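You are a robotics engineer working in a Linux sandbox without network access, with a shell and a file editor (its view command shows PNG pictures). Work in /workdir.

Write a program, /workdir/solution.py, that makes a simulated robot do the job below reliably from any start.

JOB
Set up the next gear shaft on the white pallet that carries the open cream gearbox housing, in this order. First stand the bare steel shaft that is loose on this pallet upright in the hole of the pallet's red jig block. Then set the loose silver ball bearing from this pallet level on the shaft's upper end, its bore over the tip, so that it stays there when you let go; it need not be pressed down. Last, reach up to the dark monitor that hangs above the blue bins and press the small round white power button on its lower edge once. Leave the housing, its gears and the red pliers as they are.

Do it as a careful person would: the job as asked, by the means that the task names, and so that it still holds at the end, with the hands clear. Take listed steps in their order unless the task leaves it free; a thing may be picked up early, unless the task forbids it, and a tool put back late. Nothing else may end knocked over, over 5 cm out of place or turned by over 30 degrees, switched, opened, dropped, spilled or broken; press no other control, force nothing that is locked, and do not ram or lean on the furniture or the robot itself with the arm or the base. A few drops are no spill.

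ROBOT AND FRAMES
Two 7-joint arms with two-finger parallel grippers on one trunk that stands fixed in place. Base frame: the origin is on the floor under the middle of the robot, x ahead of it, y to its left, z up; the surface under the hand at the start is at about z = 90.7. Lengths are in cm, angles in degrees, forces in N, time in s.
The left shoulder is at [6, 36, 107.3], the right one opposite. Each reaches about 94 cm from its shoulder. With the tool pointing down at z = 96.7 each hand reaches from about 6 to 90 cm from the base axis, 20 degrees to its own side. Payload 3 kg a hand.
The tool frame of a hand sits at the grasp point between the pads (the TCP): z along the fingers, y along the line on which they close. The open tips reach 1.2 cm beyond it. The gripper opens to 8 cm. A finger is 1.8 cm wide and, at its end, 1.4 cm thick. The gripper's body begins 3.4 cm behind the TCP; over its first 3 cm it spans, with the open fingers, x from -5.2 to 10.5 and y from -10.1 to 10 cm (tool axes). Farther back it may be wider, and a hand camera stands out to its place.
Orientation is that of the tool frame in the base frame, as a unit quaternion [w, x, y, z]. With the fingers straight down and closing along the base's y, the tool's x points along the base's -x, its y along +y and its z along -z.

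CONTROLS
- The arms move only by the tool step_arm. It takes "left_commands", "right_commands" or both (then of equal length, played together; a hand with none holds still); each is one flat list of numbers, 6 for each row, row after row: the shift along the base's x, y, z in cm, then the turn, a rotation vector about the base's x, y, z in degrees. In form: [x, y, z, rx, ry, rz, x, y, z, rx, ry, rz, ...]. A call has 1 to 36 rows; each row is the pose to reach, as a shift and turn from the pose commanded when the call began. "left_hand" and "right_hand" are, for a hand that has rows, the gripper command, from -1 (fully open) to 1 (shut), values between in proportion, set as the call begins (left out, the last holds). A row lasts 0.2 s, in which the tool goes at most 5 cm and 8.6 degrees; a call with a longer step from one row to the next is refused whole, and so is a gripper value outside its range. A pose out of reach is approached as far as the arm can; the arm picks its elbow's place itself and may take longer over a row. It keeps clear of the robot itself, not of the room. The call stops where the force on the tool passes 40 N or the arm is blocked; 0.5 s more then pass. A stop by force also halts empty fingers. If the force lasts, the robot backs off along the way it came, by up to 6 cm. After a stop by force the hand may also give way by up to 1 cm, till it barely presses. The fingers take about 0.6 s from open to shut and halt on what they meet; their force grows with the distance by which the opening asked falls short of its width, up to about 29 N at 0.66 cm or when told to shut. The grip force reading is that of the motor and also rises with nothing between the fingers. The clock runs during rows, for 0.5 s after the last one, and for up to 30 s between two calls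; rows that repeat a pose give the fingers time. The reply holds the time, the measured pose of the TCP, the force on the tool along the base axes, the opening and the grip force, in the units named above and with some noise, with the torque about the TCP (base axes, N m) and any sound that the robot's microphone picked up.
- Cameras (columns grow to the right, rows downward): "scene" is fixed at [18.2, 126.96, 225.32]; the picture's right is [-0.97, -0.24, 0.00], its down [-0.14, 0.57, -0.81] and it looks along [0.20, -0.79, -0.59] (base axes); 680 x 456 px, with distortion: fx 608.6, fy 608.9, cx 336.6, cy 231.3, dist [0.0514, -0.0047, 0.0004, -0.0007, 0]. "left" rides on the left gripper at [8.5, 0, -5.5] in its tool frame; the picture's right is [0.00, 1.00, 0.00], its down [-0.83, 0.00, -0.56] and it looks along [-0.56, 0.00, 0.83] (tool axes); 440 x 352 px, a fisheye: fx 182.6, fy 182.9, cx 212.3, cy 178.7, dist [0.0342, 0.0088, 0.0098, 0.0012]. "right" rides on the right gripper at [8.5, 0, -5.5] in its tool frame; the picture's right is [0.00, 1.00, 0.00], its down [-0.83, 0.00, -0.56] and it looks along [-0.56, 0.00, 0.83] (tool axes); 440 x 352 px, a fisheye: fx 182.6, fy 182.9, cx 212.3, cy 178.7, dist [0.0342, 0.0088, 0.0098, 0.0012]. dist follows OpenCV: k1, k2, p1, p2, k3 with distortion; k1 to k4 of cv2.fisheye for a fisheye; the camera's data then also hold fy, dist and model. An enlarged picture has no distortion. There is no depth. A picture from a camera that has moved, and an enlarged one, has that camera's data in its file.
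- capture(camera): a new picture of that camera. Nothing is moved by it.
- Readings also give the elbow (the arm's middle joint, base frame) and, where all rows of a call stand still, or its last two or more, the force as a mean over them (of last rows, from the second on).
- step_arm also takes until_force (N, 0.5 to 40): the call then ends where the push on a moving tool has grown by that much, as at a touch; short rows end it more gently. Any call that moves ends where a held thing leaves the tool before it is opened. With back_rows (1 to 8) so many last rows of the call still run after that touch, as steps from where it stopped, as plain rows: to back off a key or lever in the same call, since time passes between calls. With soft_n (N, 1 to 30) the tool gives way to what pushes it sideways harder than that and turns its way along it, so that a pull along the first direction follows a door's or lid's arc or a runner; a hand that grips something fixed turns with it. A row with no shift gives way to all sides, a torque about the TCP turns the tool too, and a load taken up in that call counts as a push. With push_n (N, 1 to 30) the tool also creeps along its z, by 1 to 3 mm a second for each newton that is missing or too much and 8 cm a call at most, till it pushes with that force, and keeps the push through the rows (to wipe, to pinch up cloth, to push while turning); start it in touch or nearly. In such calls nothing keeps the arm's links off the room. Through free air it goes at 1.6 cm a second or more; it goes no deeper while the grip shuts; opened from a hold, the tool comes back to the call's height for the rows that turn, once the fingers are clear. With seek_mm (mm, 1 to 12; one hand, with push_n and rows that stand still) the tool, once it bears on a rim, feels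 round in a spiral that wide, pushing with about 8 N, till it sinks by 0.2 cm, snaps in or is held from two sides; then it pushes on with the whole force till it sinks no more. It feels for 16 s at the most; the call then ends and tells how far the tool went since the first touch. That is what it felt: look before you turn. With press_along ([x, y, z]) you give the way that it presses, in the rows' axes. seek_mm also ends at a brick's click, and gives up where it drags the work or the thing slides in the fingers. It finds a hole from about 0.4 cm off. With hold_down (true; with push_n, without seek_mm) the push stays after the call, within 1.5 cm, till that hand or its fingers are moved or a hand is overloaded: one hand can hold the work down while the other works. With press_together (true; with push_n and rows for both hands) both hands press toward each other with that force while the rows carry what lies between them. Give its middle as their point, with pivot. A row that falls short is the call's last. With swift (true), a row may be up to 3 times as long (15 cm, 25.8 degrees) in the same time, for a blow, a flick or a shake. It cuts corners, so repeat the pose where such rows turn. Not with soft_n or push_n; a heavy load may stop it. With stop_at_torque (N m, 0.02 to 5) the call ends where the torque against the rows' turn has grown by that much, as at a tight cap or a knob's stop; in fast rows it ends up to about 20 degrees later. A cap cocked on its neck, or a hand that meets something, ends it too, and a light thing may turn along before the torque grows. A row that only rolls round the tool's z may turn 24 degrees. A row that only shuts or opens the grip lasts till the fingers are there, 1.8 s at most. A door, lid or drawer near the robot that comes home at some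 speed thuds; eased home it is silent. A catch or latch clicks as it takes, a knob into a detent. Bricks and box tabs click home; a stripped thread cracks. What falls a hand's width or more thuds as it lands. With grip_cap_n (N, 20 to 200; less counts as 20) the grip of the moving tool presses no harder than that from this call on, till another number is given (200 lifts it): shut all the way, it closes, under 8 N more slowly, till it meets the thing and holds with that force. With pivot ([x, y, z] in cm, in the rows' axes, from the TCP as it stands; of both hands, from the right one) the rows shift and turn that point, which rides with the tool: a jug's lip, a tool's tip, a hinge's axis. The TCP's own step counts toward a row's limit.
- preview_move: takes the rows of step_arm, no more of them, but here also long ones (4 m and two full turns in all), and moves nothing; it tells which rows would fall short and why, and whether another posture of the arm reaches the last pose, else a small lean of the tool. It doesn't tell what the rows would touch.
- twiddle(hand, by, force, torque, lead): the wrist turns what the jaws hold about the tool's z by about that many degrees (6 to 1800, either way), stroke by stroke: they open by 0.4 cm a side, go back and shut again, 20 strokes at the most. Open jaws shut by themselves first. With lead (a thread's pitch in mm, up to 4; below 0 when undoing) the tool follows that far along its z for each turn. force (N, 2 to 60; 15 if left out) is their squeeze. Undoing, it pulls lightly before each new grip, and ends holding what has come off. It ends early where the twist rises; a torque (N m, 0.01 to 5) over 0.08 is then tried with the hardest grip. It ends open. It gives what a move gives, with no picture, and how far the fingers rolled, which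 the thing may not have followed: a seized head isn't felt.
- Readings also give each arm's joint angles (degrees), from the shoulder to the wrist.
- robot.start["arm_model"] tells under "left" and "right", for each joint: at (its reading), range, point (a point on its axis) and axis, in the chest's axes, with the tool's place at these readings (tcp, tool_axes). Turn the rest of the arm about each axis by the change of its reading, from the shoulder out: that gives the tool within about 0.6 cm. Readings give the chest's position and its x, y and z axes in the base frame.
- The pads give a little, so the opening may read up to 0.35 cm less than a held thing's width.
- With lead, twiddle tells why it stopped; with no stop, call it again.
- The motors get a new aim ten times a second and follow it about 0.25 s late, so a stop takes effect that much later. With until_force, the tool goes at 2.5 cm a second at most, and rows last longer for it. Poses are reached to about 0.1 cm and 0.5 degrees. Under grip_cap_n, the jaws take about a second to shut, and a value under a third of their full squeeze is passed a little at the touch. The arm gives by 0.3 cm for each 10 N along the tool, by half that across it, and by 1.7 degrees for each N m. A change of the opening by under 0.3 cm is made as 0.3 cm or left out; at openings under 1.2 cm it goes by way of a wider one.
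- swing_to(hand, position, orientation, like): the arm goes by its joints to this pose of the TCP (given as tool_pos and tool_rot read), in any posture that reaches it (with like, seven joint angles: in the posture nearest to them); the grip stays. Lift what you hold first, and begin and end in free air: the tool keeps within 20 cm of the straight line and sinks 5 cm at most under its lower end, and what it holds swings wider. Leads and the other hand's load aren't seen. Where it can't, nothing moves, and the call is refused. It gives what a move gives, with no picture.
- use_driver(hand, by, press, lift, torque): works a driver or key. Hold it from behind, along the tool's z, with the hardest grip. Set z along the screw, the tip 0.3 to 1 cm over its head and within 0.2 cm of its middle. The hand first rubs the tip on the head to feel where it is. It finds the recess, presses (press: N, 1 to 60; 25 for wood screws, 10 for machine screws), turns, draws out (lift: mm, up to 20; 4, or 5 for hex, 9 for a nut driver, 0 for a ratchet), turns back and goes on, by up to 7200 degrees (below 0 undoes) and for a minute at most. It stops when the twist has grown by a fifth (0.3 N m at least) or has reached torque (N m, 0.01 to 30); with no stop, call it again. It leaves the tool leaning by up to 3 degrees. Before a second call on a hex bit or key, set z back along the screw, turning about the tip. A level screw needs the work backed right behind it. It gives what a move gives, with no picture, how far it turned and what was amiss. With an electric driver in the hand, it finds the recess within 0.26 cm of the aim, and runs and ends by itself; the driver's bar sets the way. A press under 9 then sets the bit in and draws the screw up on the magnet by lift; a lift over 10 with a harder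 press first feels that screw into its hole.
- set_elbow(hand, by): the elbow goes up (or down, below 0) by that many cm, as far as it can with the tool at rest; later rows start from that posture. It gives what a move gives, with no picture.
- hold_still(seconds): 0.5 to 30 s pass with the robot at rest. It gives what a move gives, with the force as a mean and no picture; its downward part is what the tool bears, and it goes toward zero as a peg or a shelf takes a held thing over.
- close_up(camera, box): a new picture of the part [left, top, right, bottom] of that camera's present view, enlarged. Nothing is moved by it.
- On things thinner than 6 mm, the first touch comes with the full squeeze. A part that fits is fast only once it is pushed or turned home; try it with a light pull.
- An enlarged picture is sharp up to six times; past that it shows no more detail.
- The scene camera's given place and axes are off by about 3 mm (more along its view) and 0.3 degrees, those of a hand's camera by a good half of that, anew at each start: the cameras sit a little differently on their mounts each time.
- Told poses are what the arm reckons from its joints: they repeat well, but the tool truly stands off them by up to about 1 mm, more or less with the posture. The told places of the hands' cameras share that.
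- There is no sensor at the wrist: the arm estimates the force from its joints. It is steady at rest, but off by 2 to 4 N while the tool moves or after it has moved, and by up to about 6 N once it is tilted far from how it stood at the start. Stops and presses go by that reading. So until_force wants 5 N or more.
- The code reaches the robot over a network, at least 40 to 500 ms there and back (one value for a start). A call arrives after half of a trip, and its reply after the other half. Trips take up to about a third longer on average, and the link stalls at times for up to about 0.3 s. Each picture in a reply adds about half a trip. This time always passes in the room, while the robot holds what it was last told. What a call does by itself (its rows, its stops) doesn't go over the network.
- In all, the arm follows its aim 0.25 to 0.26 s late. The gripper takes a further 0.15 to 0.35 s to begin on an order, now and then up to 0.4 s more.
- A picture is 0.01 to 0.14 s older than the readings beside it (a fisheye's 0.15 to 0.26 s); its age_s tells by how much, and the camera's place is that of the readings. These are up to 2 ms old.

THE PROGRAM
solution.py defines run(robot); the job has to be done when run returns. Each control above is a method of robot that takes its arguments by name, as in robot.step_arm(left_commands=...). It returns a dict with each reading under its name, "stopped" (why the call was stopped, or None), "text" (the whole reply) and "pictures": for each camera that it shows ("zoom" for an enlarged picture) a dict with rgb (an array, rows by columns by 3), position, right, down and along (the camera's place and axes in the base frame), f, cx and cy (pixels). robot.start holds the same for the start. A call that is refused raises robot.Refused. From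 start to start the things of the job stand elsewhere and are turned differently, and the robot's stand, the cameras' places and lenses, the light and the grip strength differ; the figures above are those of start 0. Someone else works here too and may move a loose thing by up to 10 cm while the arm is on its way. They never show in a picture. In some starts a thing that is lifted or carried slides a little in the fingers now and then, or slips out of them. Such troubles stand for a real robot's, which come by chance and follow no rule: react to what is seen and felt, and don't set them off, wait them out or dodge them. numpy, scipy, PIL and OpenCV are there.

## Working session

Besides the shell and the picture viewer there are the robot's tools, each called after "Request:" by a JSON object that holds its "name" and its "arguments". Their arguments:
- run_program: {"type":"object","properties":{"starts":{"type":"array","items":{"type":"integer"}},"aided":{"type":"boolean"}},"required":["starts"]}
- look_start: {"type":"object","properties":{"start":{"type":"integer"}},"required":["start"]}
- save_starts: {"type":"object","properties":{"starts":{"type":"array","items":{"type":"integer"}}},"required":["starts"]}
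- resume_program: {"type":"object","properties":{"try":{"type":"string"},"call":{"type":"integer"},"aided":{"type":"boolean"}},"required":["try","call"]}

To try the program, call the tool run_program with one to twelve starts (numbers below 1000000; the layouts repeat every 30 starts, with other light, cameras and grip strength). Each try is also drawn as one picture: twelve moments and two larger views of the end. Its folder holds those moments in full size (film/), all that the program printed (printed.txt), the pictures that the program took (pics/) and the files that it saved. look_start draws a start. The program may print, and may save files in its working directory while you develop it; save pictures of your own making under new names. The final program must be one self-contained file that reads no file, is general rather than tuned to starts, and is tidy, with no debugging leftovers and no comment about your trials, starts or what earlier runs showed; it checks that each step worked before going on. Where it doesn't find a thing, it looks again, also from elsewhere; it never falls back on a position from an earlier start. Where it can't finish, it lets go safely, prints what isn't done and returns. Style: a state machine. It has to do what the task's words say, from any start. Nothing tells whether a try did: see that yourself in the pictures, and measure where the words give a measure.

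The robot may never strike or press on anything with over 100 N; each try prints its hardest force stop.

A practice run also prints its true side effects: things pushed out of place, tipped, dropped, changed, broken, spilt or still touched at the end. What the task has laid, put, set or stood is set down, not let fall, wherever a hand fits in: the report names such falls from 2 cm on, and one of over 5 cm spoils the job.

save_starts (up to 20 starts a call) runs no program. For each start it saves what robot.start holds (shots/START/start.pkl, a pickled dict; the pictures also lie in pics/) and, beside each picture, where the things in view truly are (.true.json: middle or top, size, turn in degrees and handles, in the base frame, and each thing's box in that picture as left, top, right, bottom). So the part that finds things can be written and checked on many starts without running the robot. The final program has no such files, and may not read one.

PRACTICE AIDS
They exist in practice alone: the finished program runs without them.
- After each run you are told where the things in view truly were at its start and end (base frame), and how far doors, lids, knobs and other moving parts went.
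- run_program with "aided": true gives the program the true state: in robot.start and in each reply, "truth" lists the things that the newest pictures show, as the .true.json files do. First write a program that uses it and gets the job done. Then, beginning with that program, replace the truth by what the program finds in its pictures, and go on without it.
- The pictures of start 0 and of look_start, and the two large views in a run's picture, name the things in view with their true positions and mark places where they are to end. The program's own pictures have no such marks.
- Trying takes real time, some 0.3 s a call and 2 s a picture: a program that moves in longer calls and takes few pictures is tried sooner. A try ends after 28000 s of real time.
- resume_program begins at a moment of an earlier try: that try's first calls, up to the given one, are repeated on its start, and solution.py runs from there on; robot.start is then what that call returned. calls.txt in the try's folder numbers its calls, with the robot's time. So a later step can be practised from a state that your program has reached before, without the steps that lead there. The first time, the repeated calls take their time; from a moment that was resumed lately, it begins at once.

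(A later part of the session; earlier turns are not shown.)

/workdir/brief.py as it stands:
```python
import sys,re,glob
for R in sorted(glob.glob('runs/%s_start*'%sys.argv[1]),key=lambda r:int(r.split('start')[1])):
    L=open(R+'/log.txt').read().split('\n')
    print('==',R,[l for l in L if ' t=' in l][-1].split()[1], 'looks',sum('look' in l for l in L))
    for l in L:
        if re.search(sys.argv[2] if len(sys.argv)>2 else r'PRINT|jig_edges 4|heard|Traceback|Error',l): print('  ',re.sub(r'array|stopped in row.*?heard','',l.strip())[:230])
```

Request:
{"name": "run_program", "arguments": {"starts": [58,59,60,61,62,63,64,65]}}

```text
start 58: the program ran to its end; ended at 258 s after 113 calls; force stops 0; side effects: none; picture: runs/025_start58/film.png
truly, at the start (base frame, cm): steel shaft middle [50.7, -7.7, 97.4], turned 140.0 degrees; near jig's hole top [61.5, -3.4, 92.8], turned -104.0 degrees; ball bearing middle [63.7, 7.7, 92.7], turned -153.0 degrees; mouth of the shaft's upper journal top [50.7, -7.7, 101.9], turned 140.0 degrees; thumb screw middle [61.5, 59.3, 100.8], turned 180.0 degrees; parts bin middle [94.4, -41.0, 129.4], turned -180.0 degrees; 4 mm hex driver bit middle [84.4, 19.7, 108.2], turned -180.0 degrees; 5 mm hex driver bit middle [84.4, 18.1, 108.2], turned -180.0 degrees; parts bin middle [91.9, -16.5, 129.4], turned 180.0 degrees; cross screwdriver middle [72.0, 43.0, 93.5], turned -172.0 degrees; track roller middle [63.6, -34.6, 88.0], turned to 0.0 degrees (shut 0.0, open 360.0); track roller middle [63.6, -39.2, 88.0], turned to 0.0 degrees (shut 0.0, open 360.0); track roller middle [63.6, -30.1, 88.0], turned to 0.0 degrees (shut 0.0, open 360.0); gearbox cover middle [61.5, 69.1, 102.9], turned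 180.0 degrees; track roller middle [63.6, -43.7, 88.0], turned to 0.0 degrees (shut 0.0, open 360.0); press ram middle [97.5, 51.5, 121.4], slid to -0.0 (shut 0.0, open 6.1)
truly, at the end (base frame, cm): steel shaft middle [61.5, -3.4, 98.2], turned 140.0 degrees; near jig's hole top [61.5, -3.4, 92.8], turned -104.0 degrees; ball bearing middle [61.5, -3.4, 103.4], turned -158.0 degrees; mouth of the shaft's upper journal top [61.5, -3.4, 102.7], turned 140.0 degrees; monitor power button middle [77.0, -2.7, 146.6], slid to -0.0 (shut 0.0, open 0.2); thumb screw middle [61.5, 59.3, 100.8], turned 180.0 degrees; track roller middle [31.0, -39.2, 88.0], turned to 0.0 degrees (shut 0.0, open 360.0); track roller middle [31.0, -34.6, 88.0], turned to 0.0 degrees (shut 0.0, open 360.0); input shaft middle [39.9, -9.3, 99.8], turned to -0.0 degrees (shut 0.0, open 360.0); small gear assembly middle [39.5, -9.3, 99.8], turned -180.0 degrees; track roller middle [31.0, -43.7, 88.0], turned to 0.0 degrees (shut 0.0, open 360.0); track roller middle [31.0, -30.1, 88.0], turned to 0.0 degrees (shut 0.0, open 360.0); track roller middle [31.0, -48.3, 88.0], turned to 0.0 degrees (shut 0.0, open 360.0); track roller middle [31.0, -25.5, 88.0], turned to 0.0 degrees (shut 0.0, open 360.0); track roller middle [31.0, 24.5, 88.0], turned to 0.0 degrees (shut 0.0, open 360.0); gearbox cover middle [41.4, -71.8, 102.9], turned -180.0 degrees
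truly, parts that move: track roller turns from 0 (shut) to 360 (open) degrees: 0 at the start, 0 to 0 on the way, 0 at the end; track roller turns from 0 (shut) to 360 (open) degrees: 0 at the start, 0 to 0 on the way, 0 at the end; track roller turns from 0 (shut) to 360 (open) degrees: 0 at the start, 0 to 0 on the way, 0 at the end; track roller turns from 0 (shut) to 360 (open) degrees: 0 at the start, 0 to 0 on the way, 0 at the end; press ram slides from 0 (shut) to 61 (open) mm: -0 at the start, -0 to -0 on the way, -0 at the end; track roller turns from 0 (shut) to 360 (open) degrees: 0 at the start, 0 to 0 on the way, 0 at the end; track roller turns from 0 (shut) to 360 (open) degrees: 0 at the start, 0 to 0 on the way, 0 at the end; input shaft turns from 0 (shut) to 360 (open) degrees: -0 at the start, -0 to -0 on the way, -0 at the end
Setback: the bearing is no longer where it was seen.
Setback: the right hand fell short: stopped in row 6 (right hand): the held thing left the tool; the commanded pose is now the measured one.

start 59: the program ran to its end; ended at 220 s after 116 calls; force stops 0; side effects: none; picture: runs/025_start59/film.png
truly, at the start (base frame, cm): steel shaft middle [49.3, -2.9, 97.4], turned 85.0 degrees; near jig's hole top [53.5, -12.4, 92.8], turned 5.0 degrees; ball bearing middle [63.4, 11.1, 92.7], turned 0.0 degrees; mouth of the shaft's upper journal top [49.3, -2.9, 101.9], turned 85.0 degrees; thumb screw middle [61.5, 59.3, 100.8], turned 180.0 degrees; green acknowledge button middle [88.5, 26.4, 111.1], slid to -0.0 (shut 0.0, open 0.3); parts bin middle [94.4, -41.0, 129.4], turned -180.0 degrees; parts bin middle [91.9, -16.5, 129.4], turned 180.0 degrees; cross screwdriver middle [72.0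, 43.0, 93.5], turned -172.0 degrees; washer middle [89.3, -7.8, 124.4], turned 150.0 degrees; track roller middle [63.6, -34.6, 88.0], turned to 0.0 degrees (shut 0.0, open 360.0); track roller middle [63.6, -39.2, 88.0], turned to 0.0 degrees (shut 0.0, open 360.0); track roller middle [63.6, -30.1, 88.0], turned to 0.0 degrees (shut 0.0, open 360.0); gearbox cover middle [61.5, 69.1, 102.9], turned 180.0 degrees; track roller middle [63.6, -43.7, 88.0], turned to 0.0 degrees (shut 0.0, open 360.0); shaft jig middle [53.5, -12.4, 93.8], turned 5.0 degrees
truly, at the end (base frame, cm): steel shaft middle [53.4, -12.4, 98.2], turned 85.0 degrees; near jig's hole top [53.5, -12.4, 92.8], turned 5.0 degrees; ball bearing middle [53.4, -12.4, 103.4], turned -1.0 degrees; mouth of the shaft's upper journal top [53.4, -12.4, 102.7], turned 85.0 degrees; monitor power button middle [77.0, -2.7, 146.6], slid to -0.0 (shut 0.0, open 0.2); thumb screw middle [61.5, 59.3, 100.8], turned 180.0 degrees; track roller middle [31.0, -39.2, 88.0], turned to 0.0 degrees (shut 0.0, open 360.0); track roller middle [31.0, -34.6, 88.0], turned to 0.0 degrees (shut 0.0, open 360.0); input shaft middle [39.9, -9.3, 99.8], turned to 0.0 degrees (shut 0.0, open 360.0); track roller middle [31.0, -43.7, 88.0], turned to 0.0 degrees (shut 0.0, open 360.0); small gear assembly middle [39.5, -9.3, 99.8], turned -180.0 degrees; track roller middle [31.0, -30.1, 88.0], turned to 0.0 degrees (shut 0.0, open 360.0); track roller middle [31.0, -48.3, 88.0], turned to 0.0 degrees (shut 0.0, open 360.0); track roller middle [31.0, -25.5, 88.0], turned to 0.0 degrees (shut 0.0, open 360.0); track roller middle [31.0, 24.5, 88.0], turned to 0.0 degrees (shut 0.0, open 360.0); gearbox cover middle [41.4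, -71.8, 102.9], turned -180.0 degrees
truly, parts that move: green acknowledge button slides from 0 (shut) to 3 (open) mm: -0 at the start, -0 to -0 on the way, -0 at the end; track roller turns from 0 (shut) to 360 (open) degrees: 0 at the start, 0 to 0 on the way, 0 at the end; track roller turns from 0 (shut) to 360 (open) degrees: 0 at the start, 0 to 0 on the way, 0 at the end; track roller turns from 0 (shut) to 360 (open) degrees: 0 at the start, 0 to 0 on the way, 0 at the end; track roller turns from 0 (shut) to 360 (open) degrees: 0 at the start, 0 to 0 on the way, 0 at the end; track roller turns from 0 (shut) to 360 (open) degrees: 0 at the start, 0 to 0 on the way, 0 at the end; track roller turns from 0 (shut) to 360 (open) degrees: 0 at the start, 0 to 0 on the way, 0 at the end; input shaft turns from 0 (shut) to 360 (open) degrees: -0 at the start, -0 to -0 on the way, 0 at the end
Setback: the left hand fell short: stopped in row 4 (left hand): the held thing left the tool; the commanded pose is now the measured one.

start 60: the program ran to its end; ended at 188 s after 96 calls; force stops 0; side effects: none; picture: runs/025_start60/film.png
truly, at the start (base frame, cm): steel shaft middle [52.9, -10.8, 97.4], turned -112.0 degrees; near jig's hole top [49.5, -0.2, 92.8], turned 89.0 degrees; ball bearing middle [52.5, 12.6, 92.7], turned -175.0 degrees; mouth of the shaft's upper journal top [52.9, -10.8, 101.9], turned -112.0 degrees; oil bottle cap middle [78.2, -22.2, 130.2], turned -180.0 degrees; oil bottle middle [78.2, -22.2, 126.3], turned -180.0 degrees; parts bin middle [89.4, -36.0, 129.4], turned -180.0 degrees; nut middle [84.8, -12.5, 124.7], turned 142.0 degrees; nut middle [84.8, -10.3, 124.7], turned 119.0 degrees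; nut middle [87.0, -12.7, 124.7], turned 50.0 degrees; parts bin middle [86.9, -11.5, 129.4], turned 180.0 degrees; nut middle [84.5, -8.2, 124.7], turned 96.0 degrees; parts bin middle [89.4, -39.0, 108.9], turned -180.0 degrees; nut middle [87.1, -10.3, 124.7], turned 27.0 degrees; nut middle [89.9, -12.7, 124.7], turned -42.0 degrees; thumb screw middle [56.5, 64.3, 100.8], turned 180.0 degrees
truly, at the end (base frame, cm): steel shaft middle [49.5, -0.2, 98.2], turned -112.0 degrees; near jig's hole top [49.5, -0.2, 92.8], turned 90.0 degrees; ball bearing middle [49.5, -0.2, 103.4], turned -176.0 degrees; mouth of the shaft's upper journal top [49.5, -0.2, 102.7], turned -112.0 degrees; monitor power button middle [72.0, 2.3, 146.6], slid to -0.0 (shut 0.0, open 0.2); gearbox cover middle [36.4, -66.8, 102.9], turned -180.0 degrees; thumb screw middle [56.5, 64.3, 100.8], turned 180.0 degrees; pliers handle middle [41.9, 17.0, 92.6], turned to 30.0 degrees (shut 0.0, open 38.0); track roller middle [58.6, -38.7, 88.0], turned to 0.0 degrees (shut 0.0, open 360.0); track roller middle [58.6, -34.2, 88.0], turned to 0.0 degrees (shut 0.0, open 360.0); track roller middle [58.6, -43.3, 88.0], turned to 0.0 degrees (shut 0.0, open 360.0); track roller middle [58.6, -29.6, 88.0], turned to 0.0 degrees (shut 0.0, open 360.0); track roller middle [58.6, 29.5, 88.0], turned to 0.0 degrees (shut 0.0, open 360.0); track roller middle [58.6, -47.8, 88.0], turned to 0.0 degrees (shut 0.0, open 360.0); track roller middle [26.0, -38.7, 88.0], turned to 0.0 degrees (shut 0.0, open 360.0); oil bottle middle [78.2, -22.2, 126.3], turned -180.0 degrees
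truly, parts that move: track roller turns from 0 (shut) to 360 (open) degrees: 0 at the start, 0 to 0 on the way, 0 at the end; track roller turns from 0 (shut) to 360 (open) degrees: 0 at the start, 0 to 0 on the way, 0 at the end; track roller turns from 0 (shut) to 360 (open) degrees: 0 at the start, 0 to 0 on the way, 0 at the end; track roller turns from 0 (shut) to 360 (open) degrees: 0 at the start, 0 to 0 on the way, 0 at the end; track roller turns from 0 (shut) to 360 (open) degrees: 0 at the start, 0 to 0 on the way, 0 at the end; track roller turns from 0 (shut) to 360 (open) degrees: 0 at the start, 0 to 0 on the way, 0 at the end; track roller turns from 0 (shut) to 360 (open) degrees: 0 at the start, 0 to 0 on the way, 0 at the end; track roller turns from 0 (shut) to 360 (open) degrees: 0 at the start, 0 to 0 on the way, 0 at the end
Setback: the bearing is no longer where it was seen.

start 61: the program ran to its end; ended at 179 s after 96 calls; force stops 0; side effects: none; picture: runs/025_start61/film.png
truly, at the start (base frame, cm): steel shaft middle [62.0, -17.0, 97.4], turned -148.0 degrees; near jig's hole top [60.8, -2.1, 92.8], turned 5.0 degrees; ball bearing middle [62.0, 7.9, 92.7], turned -176.0 degrees; mouth of the shaft's upper journal top [62.0, -17.0, 101.9], turned -148.0 degrees; thumb screw middle [61.5, 54.3, 100.8], turned 180.0 degrees; parts bin middle [91.9, -21.5, 129.4], turned 180.0 degrees; parts bin middle [94.4, -46.0, 129.4], turned -180.0 degrees; gearbox cover middle [61.5, 64.1, 102.9], turned 180.0 degrees; cross screwdriver middle [72.0, 38.0, 93.5], turned -172.0 degrees; 4 mm hex driver bit middle [84.4, 14.7, 108.2], turned -180.0 degrees; input shaft middle [39.9, -14.3, 99.8], turned to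 -0.0 degrees (shut 0.0, open 360.0); small gear assembly middle [39.5, -14.3, 99.8], turned -180.0 degrees; 5 mm hex driver bit middle [84.4, 13.1, 108.2], turned -180.0 degrees; press ram middle [97.5, 46.5, 121.4], slid to -0.0 (shut 0.0, open 6.1); finished output shaft middle [61.4, 65.5, 99.8], turned to 0.0 degrees (shut 0.0, open 360.0); track roller middle [63.6, -35.1, 88.0], turned to 0.0 degrees (shut 0.0, open 360.0)
truly, at the end (base frame, cm): steel shaft middle [60.8, -2.0, 98.2], turned -148.0 degrees; near jig's hole top [60.8, -2.1, 92.8], turned 5.0 degrees; ball bearing middle [60.8, -2.0, 103.4], turned -178.0 degrees; mouth of the shaft's upper journal top [60.8, -2.0, 102.7], turned -148.0 degrees; monitor power button middle [77.0, -7.7, 146.6], slid to -0.0 (shut 0.0, open 0.2); thumb screw middle [61.5, 54.3, 100.8], turned 180.0 degrees; input shaft middle [39.9, -14.3, 99.8], turned to -0.0 degrees (shut 0.0, open 360.0); small gear assembly middle [39.5, -14.3, 99.8], turned -180.0 degrees; track roller middle [31.0, -39.6, 88.0], turned to 0.0 degrees (shut 0.0, open 360.0); track roller middle [31.0, -35.1, 88.0], turned to 0.0 degrees (shut 0.0, open 360.0); track roller middle [31.0, -44.2, 88.0], turned to 0.0 degrees (shut 0.0, open 360.0); track roller middle [31.0, -30.5, 88.0], turned to 0.0 degrees (shut 0.0, open 360.0); gearbox cover middle [61.5, 64.1, 102.9], turned 180.0 degrees; track roller middle [31.0, -48.7, 88.0], turned to 0.0 degrees (shut 0.0, open 360.0); large gear assembly middle [39.5, -7.7, 99.8], turned -180.0 degrees; output shaft middle [39.4, -7.7, 99.8], turned to -0.0 degrees (shut 0.0, open 360.0)
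truly, parts that move: input shaft turns from 0 (shut) to 360 (open) degrees: -0 at the start, -0 to -0 on the way, -0 at the end; press ram slides from 0 (shut) to 61 (open) mm: -0 at the start, -0 to -0 on the way, -0 at the end; finished output shaft turns from 0 (shut) to 360 (open) degrees: 0 at the start, 0 to 0 on the way, 0 at the end; track roller turns from 0 (shut) to 360 (open) degrees: 0 at the start, 0 to 0 on the way, 0 at the end; track roller turns from 0 (shut) to 360 (open) degrees: 0 at the start, 0 to 0 on the way, 0 at the end; track roller turns from 0 (shut) to 360 (open) degrees: 0 at the start, 0 to 0 on the way, 0 at the end; track roller turns from 0 (shut) to 360 (open) degrees: 0 at the start, 0 to 0 on the way, 0 at the end; track roller turns from 0 (shut) to 360 (open) degrees: 0 at the start, 0 to 0 on the way, 0 at the end
Setback: the bearing is no longer where it was seen.

start 62: the program ran to its end; ended at 216 s after 100 calls; force stops 0; side effects: none; picture: runs/025_start62/film.png
truly, at the start (base frame, cm): steel shaft middle [49.6, -9.2, 97.4], turned 145.0 degrees; near jig's hole top [57.8, -3.8, 92.8], turned 179.0 degrees; ball bearing middle [58.9, 7.5, 92.7], turned -28.0 degrees; mouth of the shaft's upper journal top [49.7, -9.2, 101.9], turned 145.0 degrees; thumb screw middle [61.5, 59.3, 100.8], turned 180.0 degrees; parts bin middle [94.4, -41.0, 129.4], turned -180.0 degrees; circlip middle [96.3, -39.2, 124.4], turned 30.0 degrees; nut middle [92.0, -17.7, 124.7], turned 50.0 degrees; circlip middle [96.4, -43.1, 124.4], turned -40.0 degrees; parts bin middle [91.9, -16.5, 129.4], turned 180.0 degrees; nut middle [92.1, -15.3, 124.7], turned 27.0 degrees; cross screwdriver middle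 [72.0, 43.0, 93.5], turned -172.0 degrees; nut middle [92.0, -13.0, 124.7], turned 4.0 degrees; nut middle [94.9, -17.7, 124.7], turned -42.0 degrees; circlip middle [99.8, -38.6, 124.4], turned -110.0 degrees; track roller middle [63.6, -34.6, 88.0], turned to 0.0 degrees (shut 0.0, open 360.0)
truly, at the end (base frame, cm): steel shaft middle [57.7, -3.8, 98.2], turned 145.0 degrees; near jig's hole top [57.8, -3.8, 92.8], turned 179.0 degrees; ball bearing middle [57.7, -3.8, 103.4], turned -28.0 degrees; mouth of the shaft's upper journal top [57.7, -3.8, 102.7], turned 145.0 degrees; monitor power button middle [77.0, -2.7, 146.6], slid to -0.0 (shut 0.0, open 0.2); thumb screw middle [61.5, 59.3, 100.8], turned 180.0 degrees; track roller middle [31.0, -39.2, 88.0], turned to 0.0 degrees (shut 0.0, open 360.0); track roller middle [31.0, -34.6, 88.0], turned to 0.0 degrees (shut 0.0, open 360.0); input shaft middle [39.7, -9.3, 99.8], turned to -0.0 degrees (shut 0.0, open 360.0); small gear assembly middle [39.3, -9.3, 99.8], turned 180.0 degrees; track roller middle [31.0, -43.7, 88.0], turned to 0.0 degrees (shut 0.0, open 360.0); track roller middle [31.0, -30.1, 88.0], turned to 0.0 degrees (shut 0.0, open 360.0); track roller middle [31.0, -48.3, 88.0], turned to 0.0 degrees (shut 0.0, open 360.0); track roller middle [31.0, -25.5, 88.0], turned to 0.0 degrees (shut 0.0, open 360.0); track roller middle [31.0, 24.5, 88.0], turned to 0.0 degrees (shut 0.0, open 360.0); gearbox cover middle [41.4, -71.8, 102.9], turned -180.0 degrees
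truly, parts that move: track roller turns from 0 (shut) to 360 (open) degrees: 0 at the start, 0 to 0 on the way, 0 at the end; track roller turns from 0 (shut) to 360 (open) degrees: 0 at the start, 0 to 0 on the way, 0 at the end; track roller turns from 0 (shut) to 360 (open) degrees: 0 at the start, 0 to 0 on the way, 0 at the end; input shaft turns from 0 (shut) to 360 (open) degrees: 0.1 at the start, -0.1 to 0.1 on the way, -0 at the end; track roller turns from 0 (shut) to 360 (open) degrees: 0 at the start, 0 to 0 on the way, 0 at the end; track roller turns from 0 (shut) to 360 (open) degrees: 0 at the start, 0 to 0 on the way, 0 at the end; track roller turns from 0 (shut) to 360 (open) degrees: 0 at the start, 0 to 0 on the way, 0 at the end; track roller turns from 0 (shut) to 360 (open) degrees: 0 at the start, 0 to 0 on the way, 0 at the end
Setback: the bearing is no longer where it was seen.

start 63: the program ran to its end; ended at 185 s after 86 calls; force stops 0; side effects: none; picture: runs/025_start63/film.png
truly, at the start (base frame, cm): steel shaft middle [50.8, -13.1, 97.4], turned -154.0 degrees; near jig's hole top [61.3, -6.1, 92.8], turned -73.0 degrees; ball bearing middle [59.6, 9.6, 92.7], turned 139.0 degrees; mouth of the shaft's upper journal top [50.8, -13.1, 101.9], turned -154.0 degrees; thumb screw middle [61.5, 59.3, 100.8], turned 180.0 degrees; green acknowledge button middle [88.5, 26.4, 111.1], slid to -0.0 (shut 0.0, open 0.3); parts bin middle [94.4, -41.0, 129.4], turned -180.0 degrees; 4 mm hex driver bit middle [84.4, 19.7, 108.2], turned -180.0 degrees; 5 mm hex driver bit middle [84.4, 18.1, 108.2], turned -180.0 degrees; parts bin middle [91.9, -16.5, 129.4], turned 180.0 degrees; washer middle [86.7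, -8.0, 124.4], turned -120.0 degrees; cross screwdriver middle [72.0, 43.0, 93.5], turned -172.0 degrees; track roller middle [63.6, -34.6, 88.0], turned to 0.0 degrees (shut 0.0, open 360.0); track roller middle [63.6, -39.2, 88.0], turned to 0.0 degrees (shut 0.0, open 360.0); track roller middle [63.6, -30.1, 88.0], turned to 0.0 degrees (shut 0.0, open 360.0); gearbox cover middle [61.5, 69.1, 102.9], turned 180.0 degrees
truly, at the end (base frame, cm): steel shaft middle [61.3, -6.0, 98.2], turned -155.0 degrees; near jig's hole top [61.3, -6.1, 92.8], turned -73.0 degrees; ball bearing middle [61.3, -6.0, 103.4], turned 139.0 degrees; mouth of the shaft's upper journal top [61.3, -6.0, 102.7], turned -155.0 degrees; monitor power button middle [77.0, -2.7, 146.6], slid to -0.0 (shut 0.0, open 0.2); thumb screw middle [61.5, 59.3, 100.8], turned 180.0 degrees; track roller middle [31.0, -39.2, 88.0], turned to 0.0 degrees (shut 0.0, open 360.0); track roller middle [31.0, -34.6, 88.0], turned to 0.0 degrees (shut 0.0, open 360.0); input shaft middle [39.9, -9.3, 99.8], turned to -0.0 degrees (shut 0.0, open 360.0); small gear assembly middle [39.5, -9.3, 99.8], turned -180.0 degrees; track roller middle [31.0, -43.7, 88.0], turned to 0.0 degrees (shut 0.0, open 360.0); track roller middle [31.0, -30.1, 88.0], turned to 0.0 degrees (shut 0.0, open 360.0); track roller middle [31.0, -48.3, 88.0], turned to 0.0 degrees (shut 0.0, open 360.0); track roller middle [31.0, -25.5, 88.0], turned to 0.0 degrees (shut 0.0, open 360.0); track roller middle [31.0, 24.5, 88.0], turned to 0.0 degrees (shut 0.0, open 360.0); gearbox cover middle [41.4, -71.8, 102.9], turned -180.0 degrees
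truly, parts that move: green acknowledge button slides from 0 (shut) to 3 (open) mm: -0 at the start, -0 to -0 on the way, -0 at the end; track roller turns from 0 (shut) to 360 (open) degrees: 0 at the start, 0 to 0 on the way, 0 at the end; track roller turns from 0 (shut) to 360 (open) degrees: 0 at the start, 0 to 0 on the way, 0 at the end; track roller turns from 0 (shut) to 360 (open) degrees: 0 at the start, 0 to 0 on the way, 0 at the end; track roller turns from 0 (shut) to 360 (open) degrees: 0 at the start, 0 to 0 on the way, 0 at the end; track roller turns from 0 (shut) to 360 (open) degrees: 0 at the start, 0 to 0 on the way, 0 at the end; input shaft turns from 0 (shut) to 360 (open) degrees: -0 at the start, -0 to -0 on the way, -0 at the end; track roller turns from 0 (shut) to 360 (open) degrees: 0 at the start, 0 to 0 on the way, 0 at the end

start 64: the program ran to its end; ended at 215 s after 100 calls; force stops 0; side effects: none; picture: runs/025_start64/film.png
truly, at the start (base frame, cm): steel shaft middle [62.7, -14.4, 97.4], turned 149.0 degrees; near jig's hole top [57.2, -1.1, 92.8], turned 180.0 degrees; ball bearing middle [63.7, 10.0, 92.7], turned -164.0 degrees; mouth of the shaft's upper journal top [62.7, -14.4, 101.9], turned 149.0 degrees; oil bottle cap middle [83.2, -27.2, 130.2], turned -180.0 degrees; oil bottle middle [83.2, -27.2, 126.3], turned -180.0 degrees; circlip middle [92.9, -39.2, 124.4], turned 170.0 degrees; circlip middle [92.8, -43.2, 124.4], turned 100.0 degrees; thumb screw middle [61.5, 59.3, 100.8], turned 180.0 degrees; parts bin middle [94.4, -41.0, 129.4], turned -180.0 degrees; circlip middle [96.3, -39.2, 124.4], turned 30.0 degrees; circlip middle [96.4, -43.1, 124.4], turned -40.0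 degrees; parts bin middle [91.9, -16.5, 129.4], turned 180.0 degrees; cross screwdriver middle [72.0, 43.0, 93.5], turned -172.0 degrees; circlip middle [99.8, -38.6, 124.4], turned -110.0 degrees; track roller middle [63.6, -34.6, 88.0], turned to 0.0 degrees (shut 0.0, open 360.0)
truly, at the end (base frame, cm): steel shaft middle [57.3, -1.1, 98.2], turned 148.0 degrees; near jig's hole top [57.2, -1.1, 92.8], turned -180.0 degrees; ball bearing middle [57.3, -1.1, 103.4], turned -164.0 degrees; mouth of the shaft's upper journal top [57.3, -1.1, 102.7], turned 148.0 degrees; monitor power button middle [77.0, -2.7, 146.6], slid to -0.0 (shut 0.0, open 0.2); thumb screw middle [61.5, 59.3, 100.8], turned 180.0 degrees; track roller middle [31.0, -39.2, 88.0], turned to 0.0 degrees (shut 0.0, open 360.0); track roller middle [31.0, -34.6, 88.0], turned to 0.0 degrees (shut 0.0, open 360.0); input shaft middle [39.9, -9.3, 99.8], turned to 0.0 degrees (shut 0.0, open 360.0); small gear assembly middle [39.5, -9.3, 99.8], turned -180.0 degrees; track roller middle [31.0, -43.7, 88.0], turned to 0.0 degrees (shut 0.0, open 360.0); track roller middle [31.0, -30.1, 88.0], turned to 0.0 degrees (shut 0.0, open 360.0); track roller middle [31.0, -48.3, 88.0], turned to 0.0 degrees (shut 0.0, open 360.0); track roller middle [31.0, -25.5, 88.0], turned to 0.0 degrees (shut 0.0, open 360.0); track roller middle [31.0, 24.5, 88.0], turned to 0.0 degrees (shut 0.0, open 360.0); gearbox cover middle [41.4, -71.8, 102.9], turned -180.0 degrees
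truly, parts that move: track roller turns from 0 (shut) to 360 (open) degrees: 0 at the start, 0 to 1.1 on the way, 0 at the end; track roller turns from 0 (shut) to 360 (open) degrees: 0 at the start, 0 to 0 on the way, 0 at the end; track roller turns from 0 (shut) to 360 (open) degrees: 0 at the start, 0 to 0 on the way, 0 at the end; input shaft turns from 0 (shut) to 360 (open) degrees: -0 at the start, -0 to -0 on the way, 0 at the end; track roller turns from 0 (shut) to 360 (open) degrees: 0 at the start, 0 to 0 on the way, 0 at the end; track roller turns from 0 (shut) to 360 (open) degrees: 0 at the start, 0 to 0 on the way, 0 at the end; track roller turns from 0 (shut) to 360 (open) degrees: 0 at the start, 0 to 0 on the way, 0 at the end; track roller turns from 0 (shut) to 360 (open) degrees: 0 at the start, 0 to 0 on the way, 0 at the end

start 65: the program ran to its end; ended at 241 s after 111 calls; force stops 0; side effects: none; picture: runs/025_start65/film.png
truly, at the start (base frame, cm): steel shaft middle [57.6, -10.7, 97.4], turned -18.0 degrees; near jig's hole top [64.7, 1.7, 92.8], turned 1.0 degrees; ball bearing middle [64.0, 14.4, 92.7], turned 177.0 degrees; mouth of the shaft's upper journal top [57.6, -10.7, 101.9], turned -18.0 degrees; oil bottle middle [88.2, -27.2, 126.3], turned -180.0 degrees; thumb screw middle [66.5, 59.3, 100.8], turned 180.0 degrees; green acknowledge button middle [93.4, 26.4, 111.1], slid to -0.0 (shut 0.0, open 0.3); 4 mm hex driver bit middle [89.4, 19.7, 108.2], turned -180.0 degrees; input shaft middle [44.9, -9.3, 99.8], turned to -0.0 degrees (shut 0.0, open 360.0); small gear assembly middle [44.5, -9.3, 99.8], turned -180.0 degrees; 5 mm hex driver bit middle [89.4, 18.1, 108.2], turned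 -180.0 degrees; parts bin middle [99.4, -41.0, 129.4], turned -180.0 degrees; cross screwdriver middle [77.0, 43.0, 93.5], turned -172.0 degrees; track roller middle [68.6, -34.6, 88.0], turned to 0.0 degrees (shut 0.0, open 360.0); track roller middle [68.6, -39.2, 88.0], turned to 0.0 degrees (shut 0.0, open 360.0); track roller middle [68.6, -30.1, 88.0], turned to 0.0 degrees (shut 0.0, open 360.0)
truly, at the end (base frame, cm): steel shaft middle [64.8, 1.7, 98.2], turned -18.0 degrees; near jig's hole top [64.7, 1.7, 92.8], turned 1.0 degrees; ball bearing middle [64.8, 1.7, 103.4], turned 178.0 degrees; mouth of the shaft's upper journal top [64.8, 1.7, 102.7], turned -18.0 degrees; monitor power button middle [82.0, -2.7, 146.6], slid to -0.0 (shut 0.0, open 0.2); track roller middle [36.0, -39.2, 88.0], turned to 0.0 degrees (shut 0.0, open 360.0); track roller middle [36.0, -34.6, 88.0], turned to 0.0 degrees (shut 0.0, open 360.0); track roller middle [36.0, -43.7, 88.0], turned to 0.0 degrees (shut 0.0, open 360.0); track roller middle [36.0, -30.1, 88.0], turned to 0.0 degrees (shut 0.0, open 360.0); track roller middle [36.0, -48.3, 88.0], turned to 0.0 degrees (shut 0.0, open 360.0); small gear assembly middle [44.5, -9.3, 99.8], turned 180.0 degrees; input shaft middle [44.9, -9.3, 99.8], turned to 0.0 degrees (shut 0.0, open 360.0); track roller middle [36.0, -25.5, 88.0], turned to 0.0 degrees (shut 0.0, open 360.0); thumb screw middle [66.5, 59.3, 100.8], turned 180.0 degrees; track roller middle [36.0, 24.5, 88.0], turned to 0.0 degrees (shut 0.0, open 360.0); track roller middle [36.0, -52.8, 88.0], turned to 0.0 degrees (shut 0.0, open 360.0)
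truly, parts that move: green acknowledge button slides from 0 (shut) to 3 (open) mm: -0 at the start, -0 to -0 on the way, -0 at the end; input shaft turns from 0 (shut) to 360 (open) degrees: -0 at the start, -0 to -0 on the way, 0 at the end; track roller turns from 0 (shut) to 360 (open) degrees: 0 at the start, 0 to 0 on the way, 0 at the end; track roller turns from 0 (shut) to 360 (open) degrees: 0 at the start, 0 to 0 on the way, 0 at the end; track roller turns from 0 (shut) to 360 (open) degrees: 0 at the start, 0 to 0 on the way, 0 at the end; track roller turns from 0 (shut) to 360 (open) degrees: 0 at the start, 0 to 0 on the way, 0 at the end; track roller turns from 0 (shut) to 360 (open) degrees: 0 at the start, 0 to 0 on the way, 0 at the end; track roller turns from 0 (shut) to 360 (open) degrees: 0 at the start, 0 to 0 on the way, 0 at the end
Setback: the fingers met something on their way to the bearing.
```

```bash
cd /workdir && wc -l src/*.py && cat build.sh
```

```text
  114 src/a_head.py
  111 src/b_models.py
  237 src/c_vision.py
  141 src/d_hand.py
   50 src/e_clear.py
  555 src/f_job.py
   69 src/z_debug.py
 1277 total
#!/bin/bash
# ./build.sh [dev]  concatenates src into solution.py
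cd /workdir
cat src/[a-y]_*.py > solution.py
[ "$1" = dev ] && cat src/z_debug.py >> solution.py
python3 -m py_compile solution.py && wc -l solution.py
```

```bash
cd /workdir && python3 brief.py 025 heard | head -60; ls runs | tail -12
```

```text
== runs/025_start58 t=257.6 looks 41
   63 t=140.7 r [ 57.45   9.   104.73] yaw 85 tilt 0.2 open 2.59 F [0.3, -0.7, -0.7] elbow [ 26 -27 132] q [ 13  29  35  87 -18  69 -34] : thud', 'stopped in row 6 (right hand): the held thing left the tool; the commanded pose is now
   105 t=238.2 r [ 71.66  -4.23 141.76] yaw -50 tilt 68.0 open 7.99 F [0.8, -1.0, 0.8] elbow [ 17 -33 138] q [-13   8  42  88 -40  22 103]  ['a touch in row 12; it went on from row 16', 'heard: click']
== runs/025_start59 t=220.5 looks 41
   108 t=204.0 r [ 71.69  -4.27 141.98] yaw -50 tilt 68.0 open 7.97 F [-0.8, 0.7, 1.7] elbow [ 17 -33 138] q [ -4   7  32  88 -36  21 101]  ['a touch in row 11; it went on from row 16', 'heard: click']
== runs/025_start60 t=188.0 looks 35
   88 t=170.3 r [ 66.52   0.71 141.99] yaw -48 tilt 68.3 open 7.99 F [-3.2, 2.3, -0.7] elbow [ 15 -32 139] q [-19   4  52  92 -44  24 110]  ['a touch in row 11; it went on from row 16', 'heard: click']
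== runs/025_start61 t=178.9 looks 35
   88 t=162.5 r [ 71.66  -9.44 141.87] yaw -47 tilt 68.1 open 8.0 F [-2.4, -0.1, -1.2] elbow [ 15 -33 139] q [  2   2  19  96 -15  15  81]  ['a touch in row 11; it went on from row 16', 'heard: click']
== runs/025_start62 t=215.7 looks 36
   92 t=197.7 r [ 71.55  -4.16 141.82] yaw -50 tilt 68.1 open 8.0 F [0.8, 0.4, -1.6] elbow [ 17 -33 138] q [ -8   7  35  88 -39  22 103]  ['a touch in row 11; it went on from row 16', 'heard: click']
== runs/025_start63 t=185.0 looks 31
   78 t=166.3 r [ 71.6   -4.31 142.01] yaw -50 tilt 68.2 open 7.97 F [-0.5, 4.7, -0.3] elbow [ 17 -33 138] q [ -6   7  34  88 -38  21 102]  ['a touch in row 12; it went on from row 16', 'heard: click']
== runs/025_start64 t=215.1 looks 35
   92 t=197.0 r [ 71.61  -4.17 141.99] yaw -50 tilt 68.1 open 7.96 F [0.6, -0.1, 0.7] elbow [ 18 -33 138] q [-11   8  40  88 -40  22 103]  ['a touch in row 12; it went on from row 16', 'heard: click']
== runs/025_start65 t=240.5 looks 39
   103 t=222.4 r [ 76.56  -4.22 141.82] yaw -50 tilt 67.9 open 7.96 F [0.4, 1.8, -0.5] elbow [ 18 -22 134] q [-109  -25  121   78   22   21   63]  ['a touch in row 10; it went on from row 16', 'heard: click']
024_start24
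024_start25
024_start26
024_start27
025_start58
025_start59
025_start60
025_start61
025_start62
025_start63
025_start64
025_start65
```

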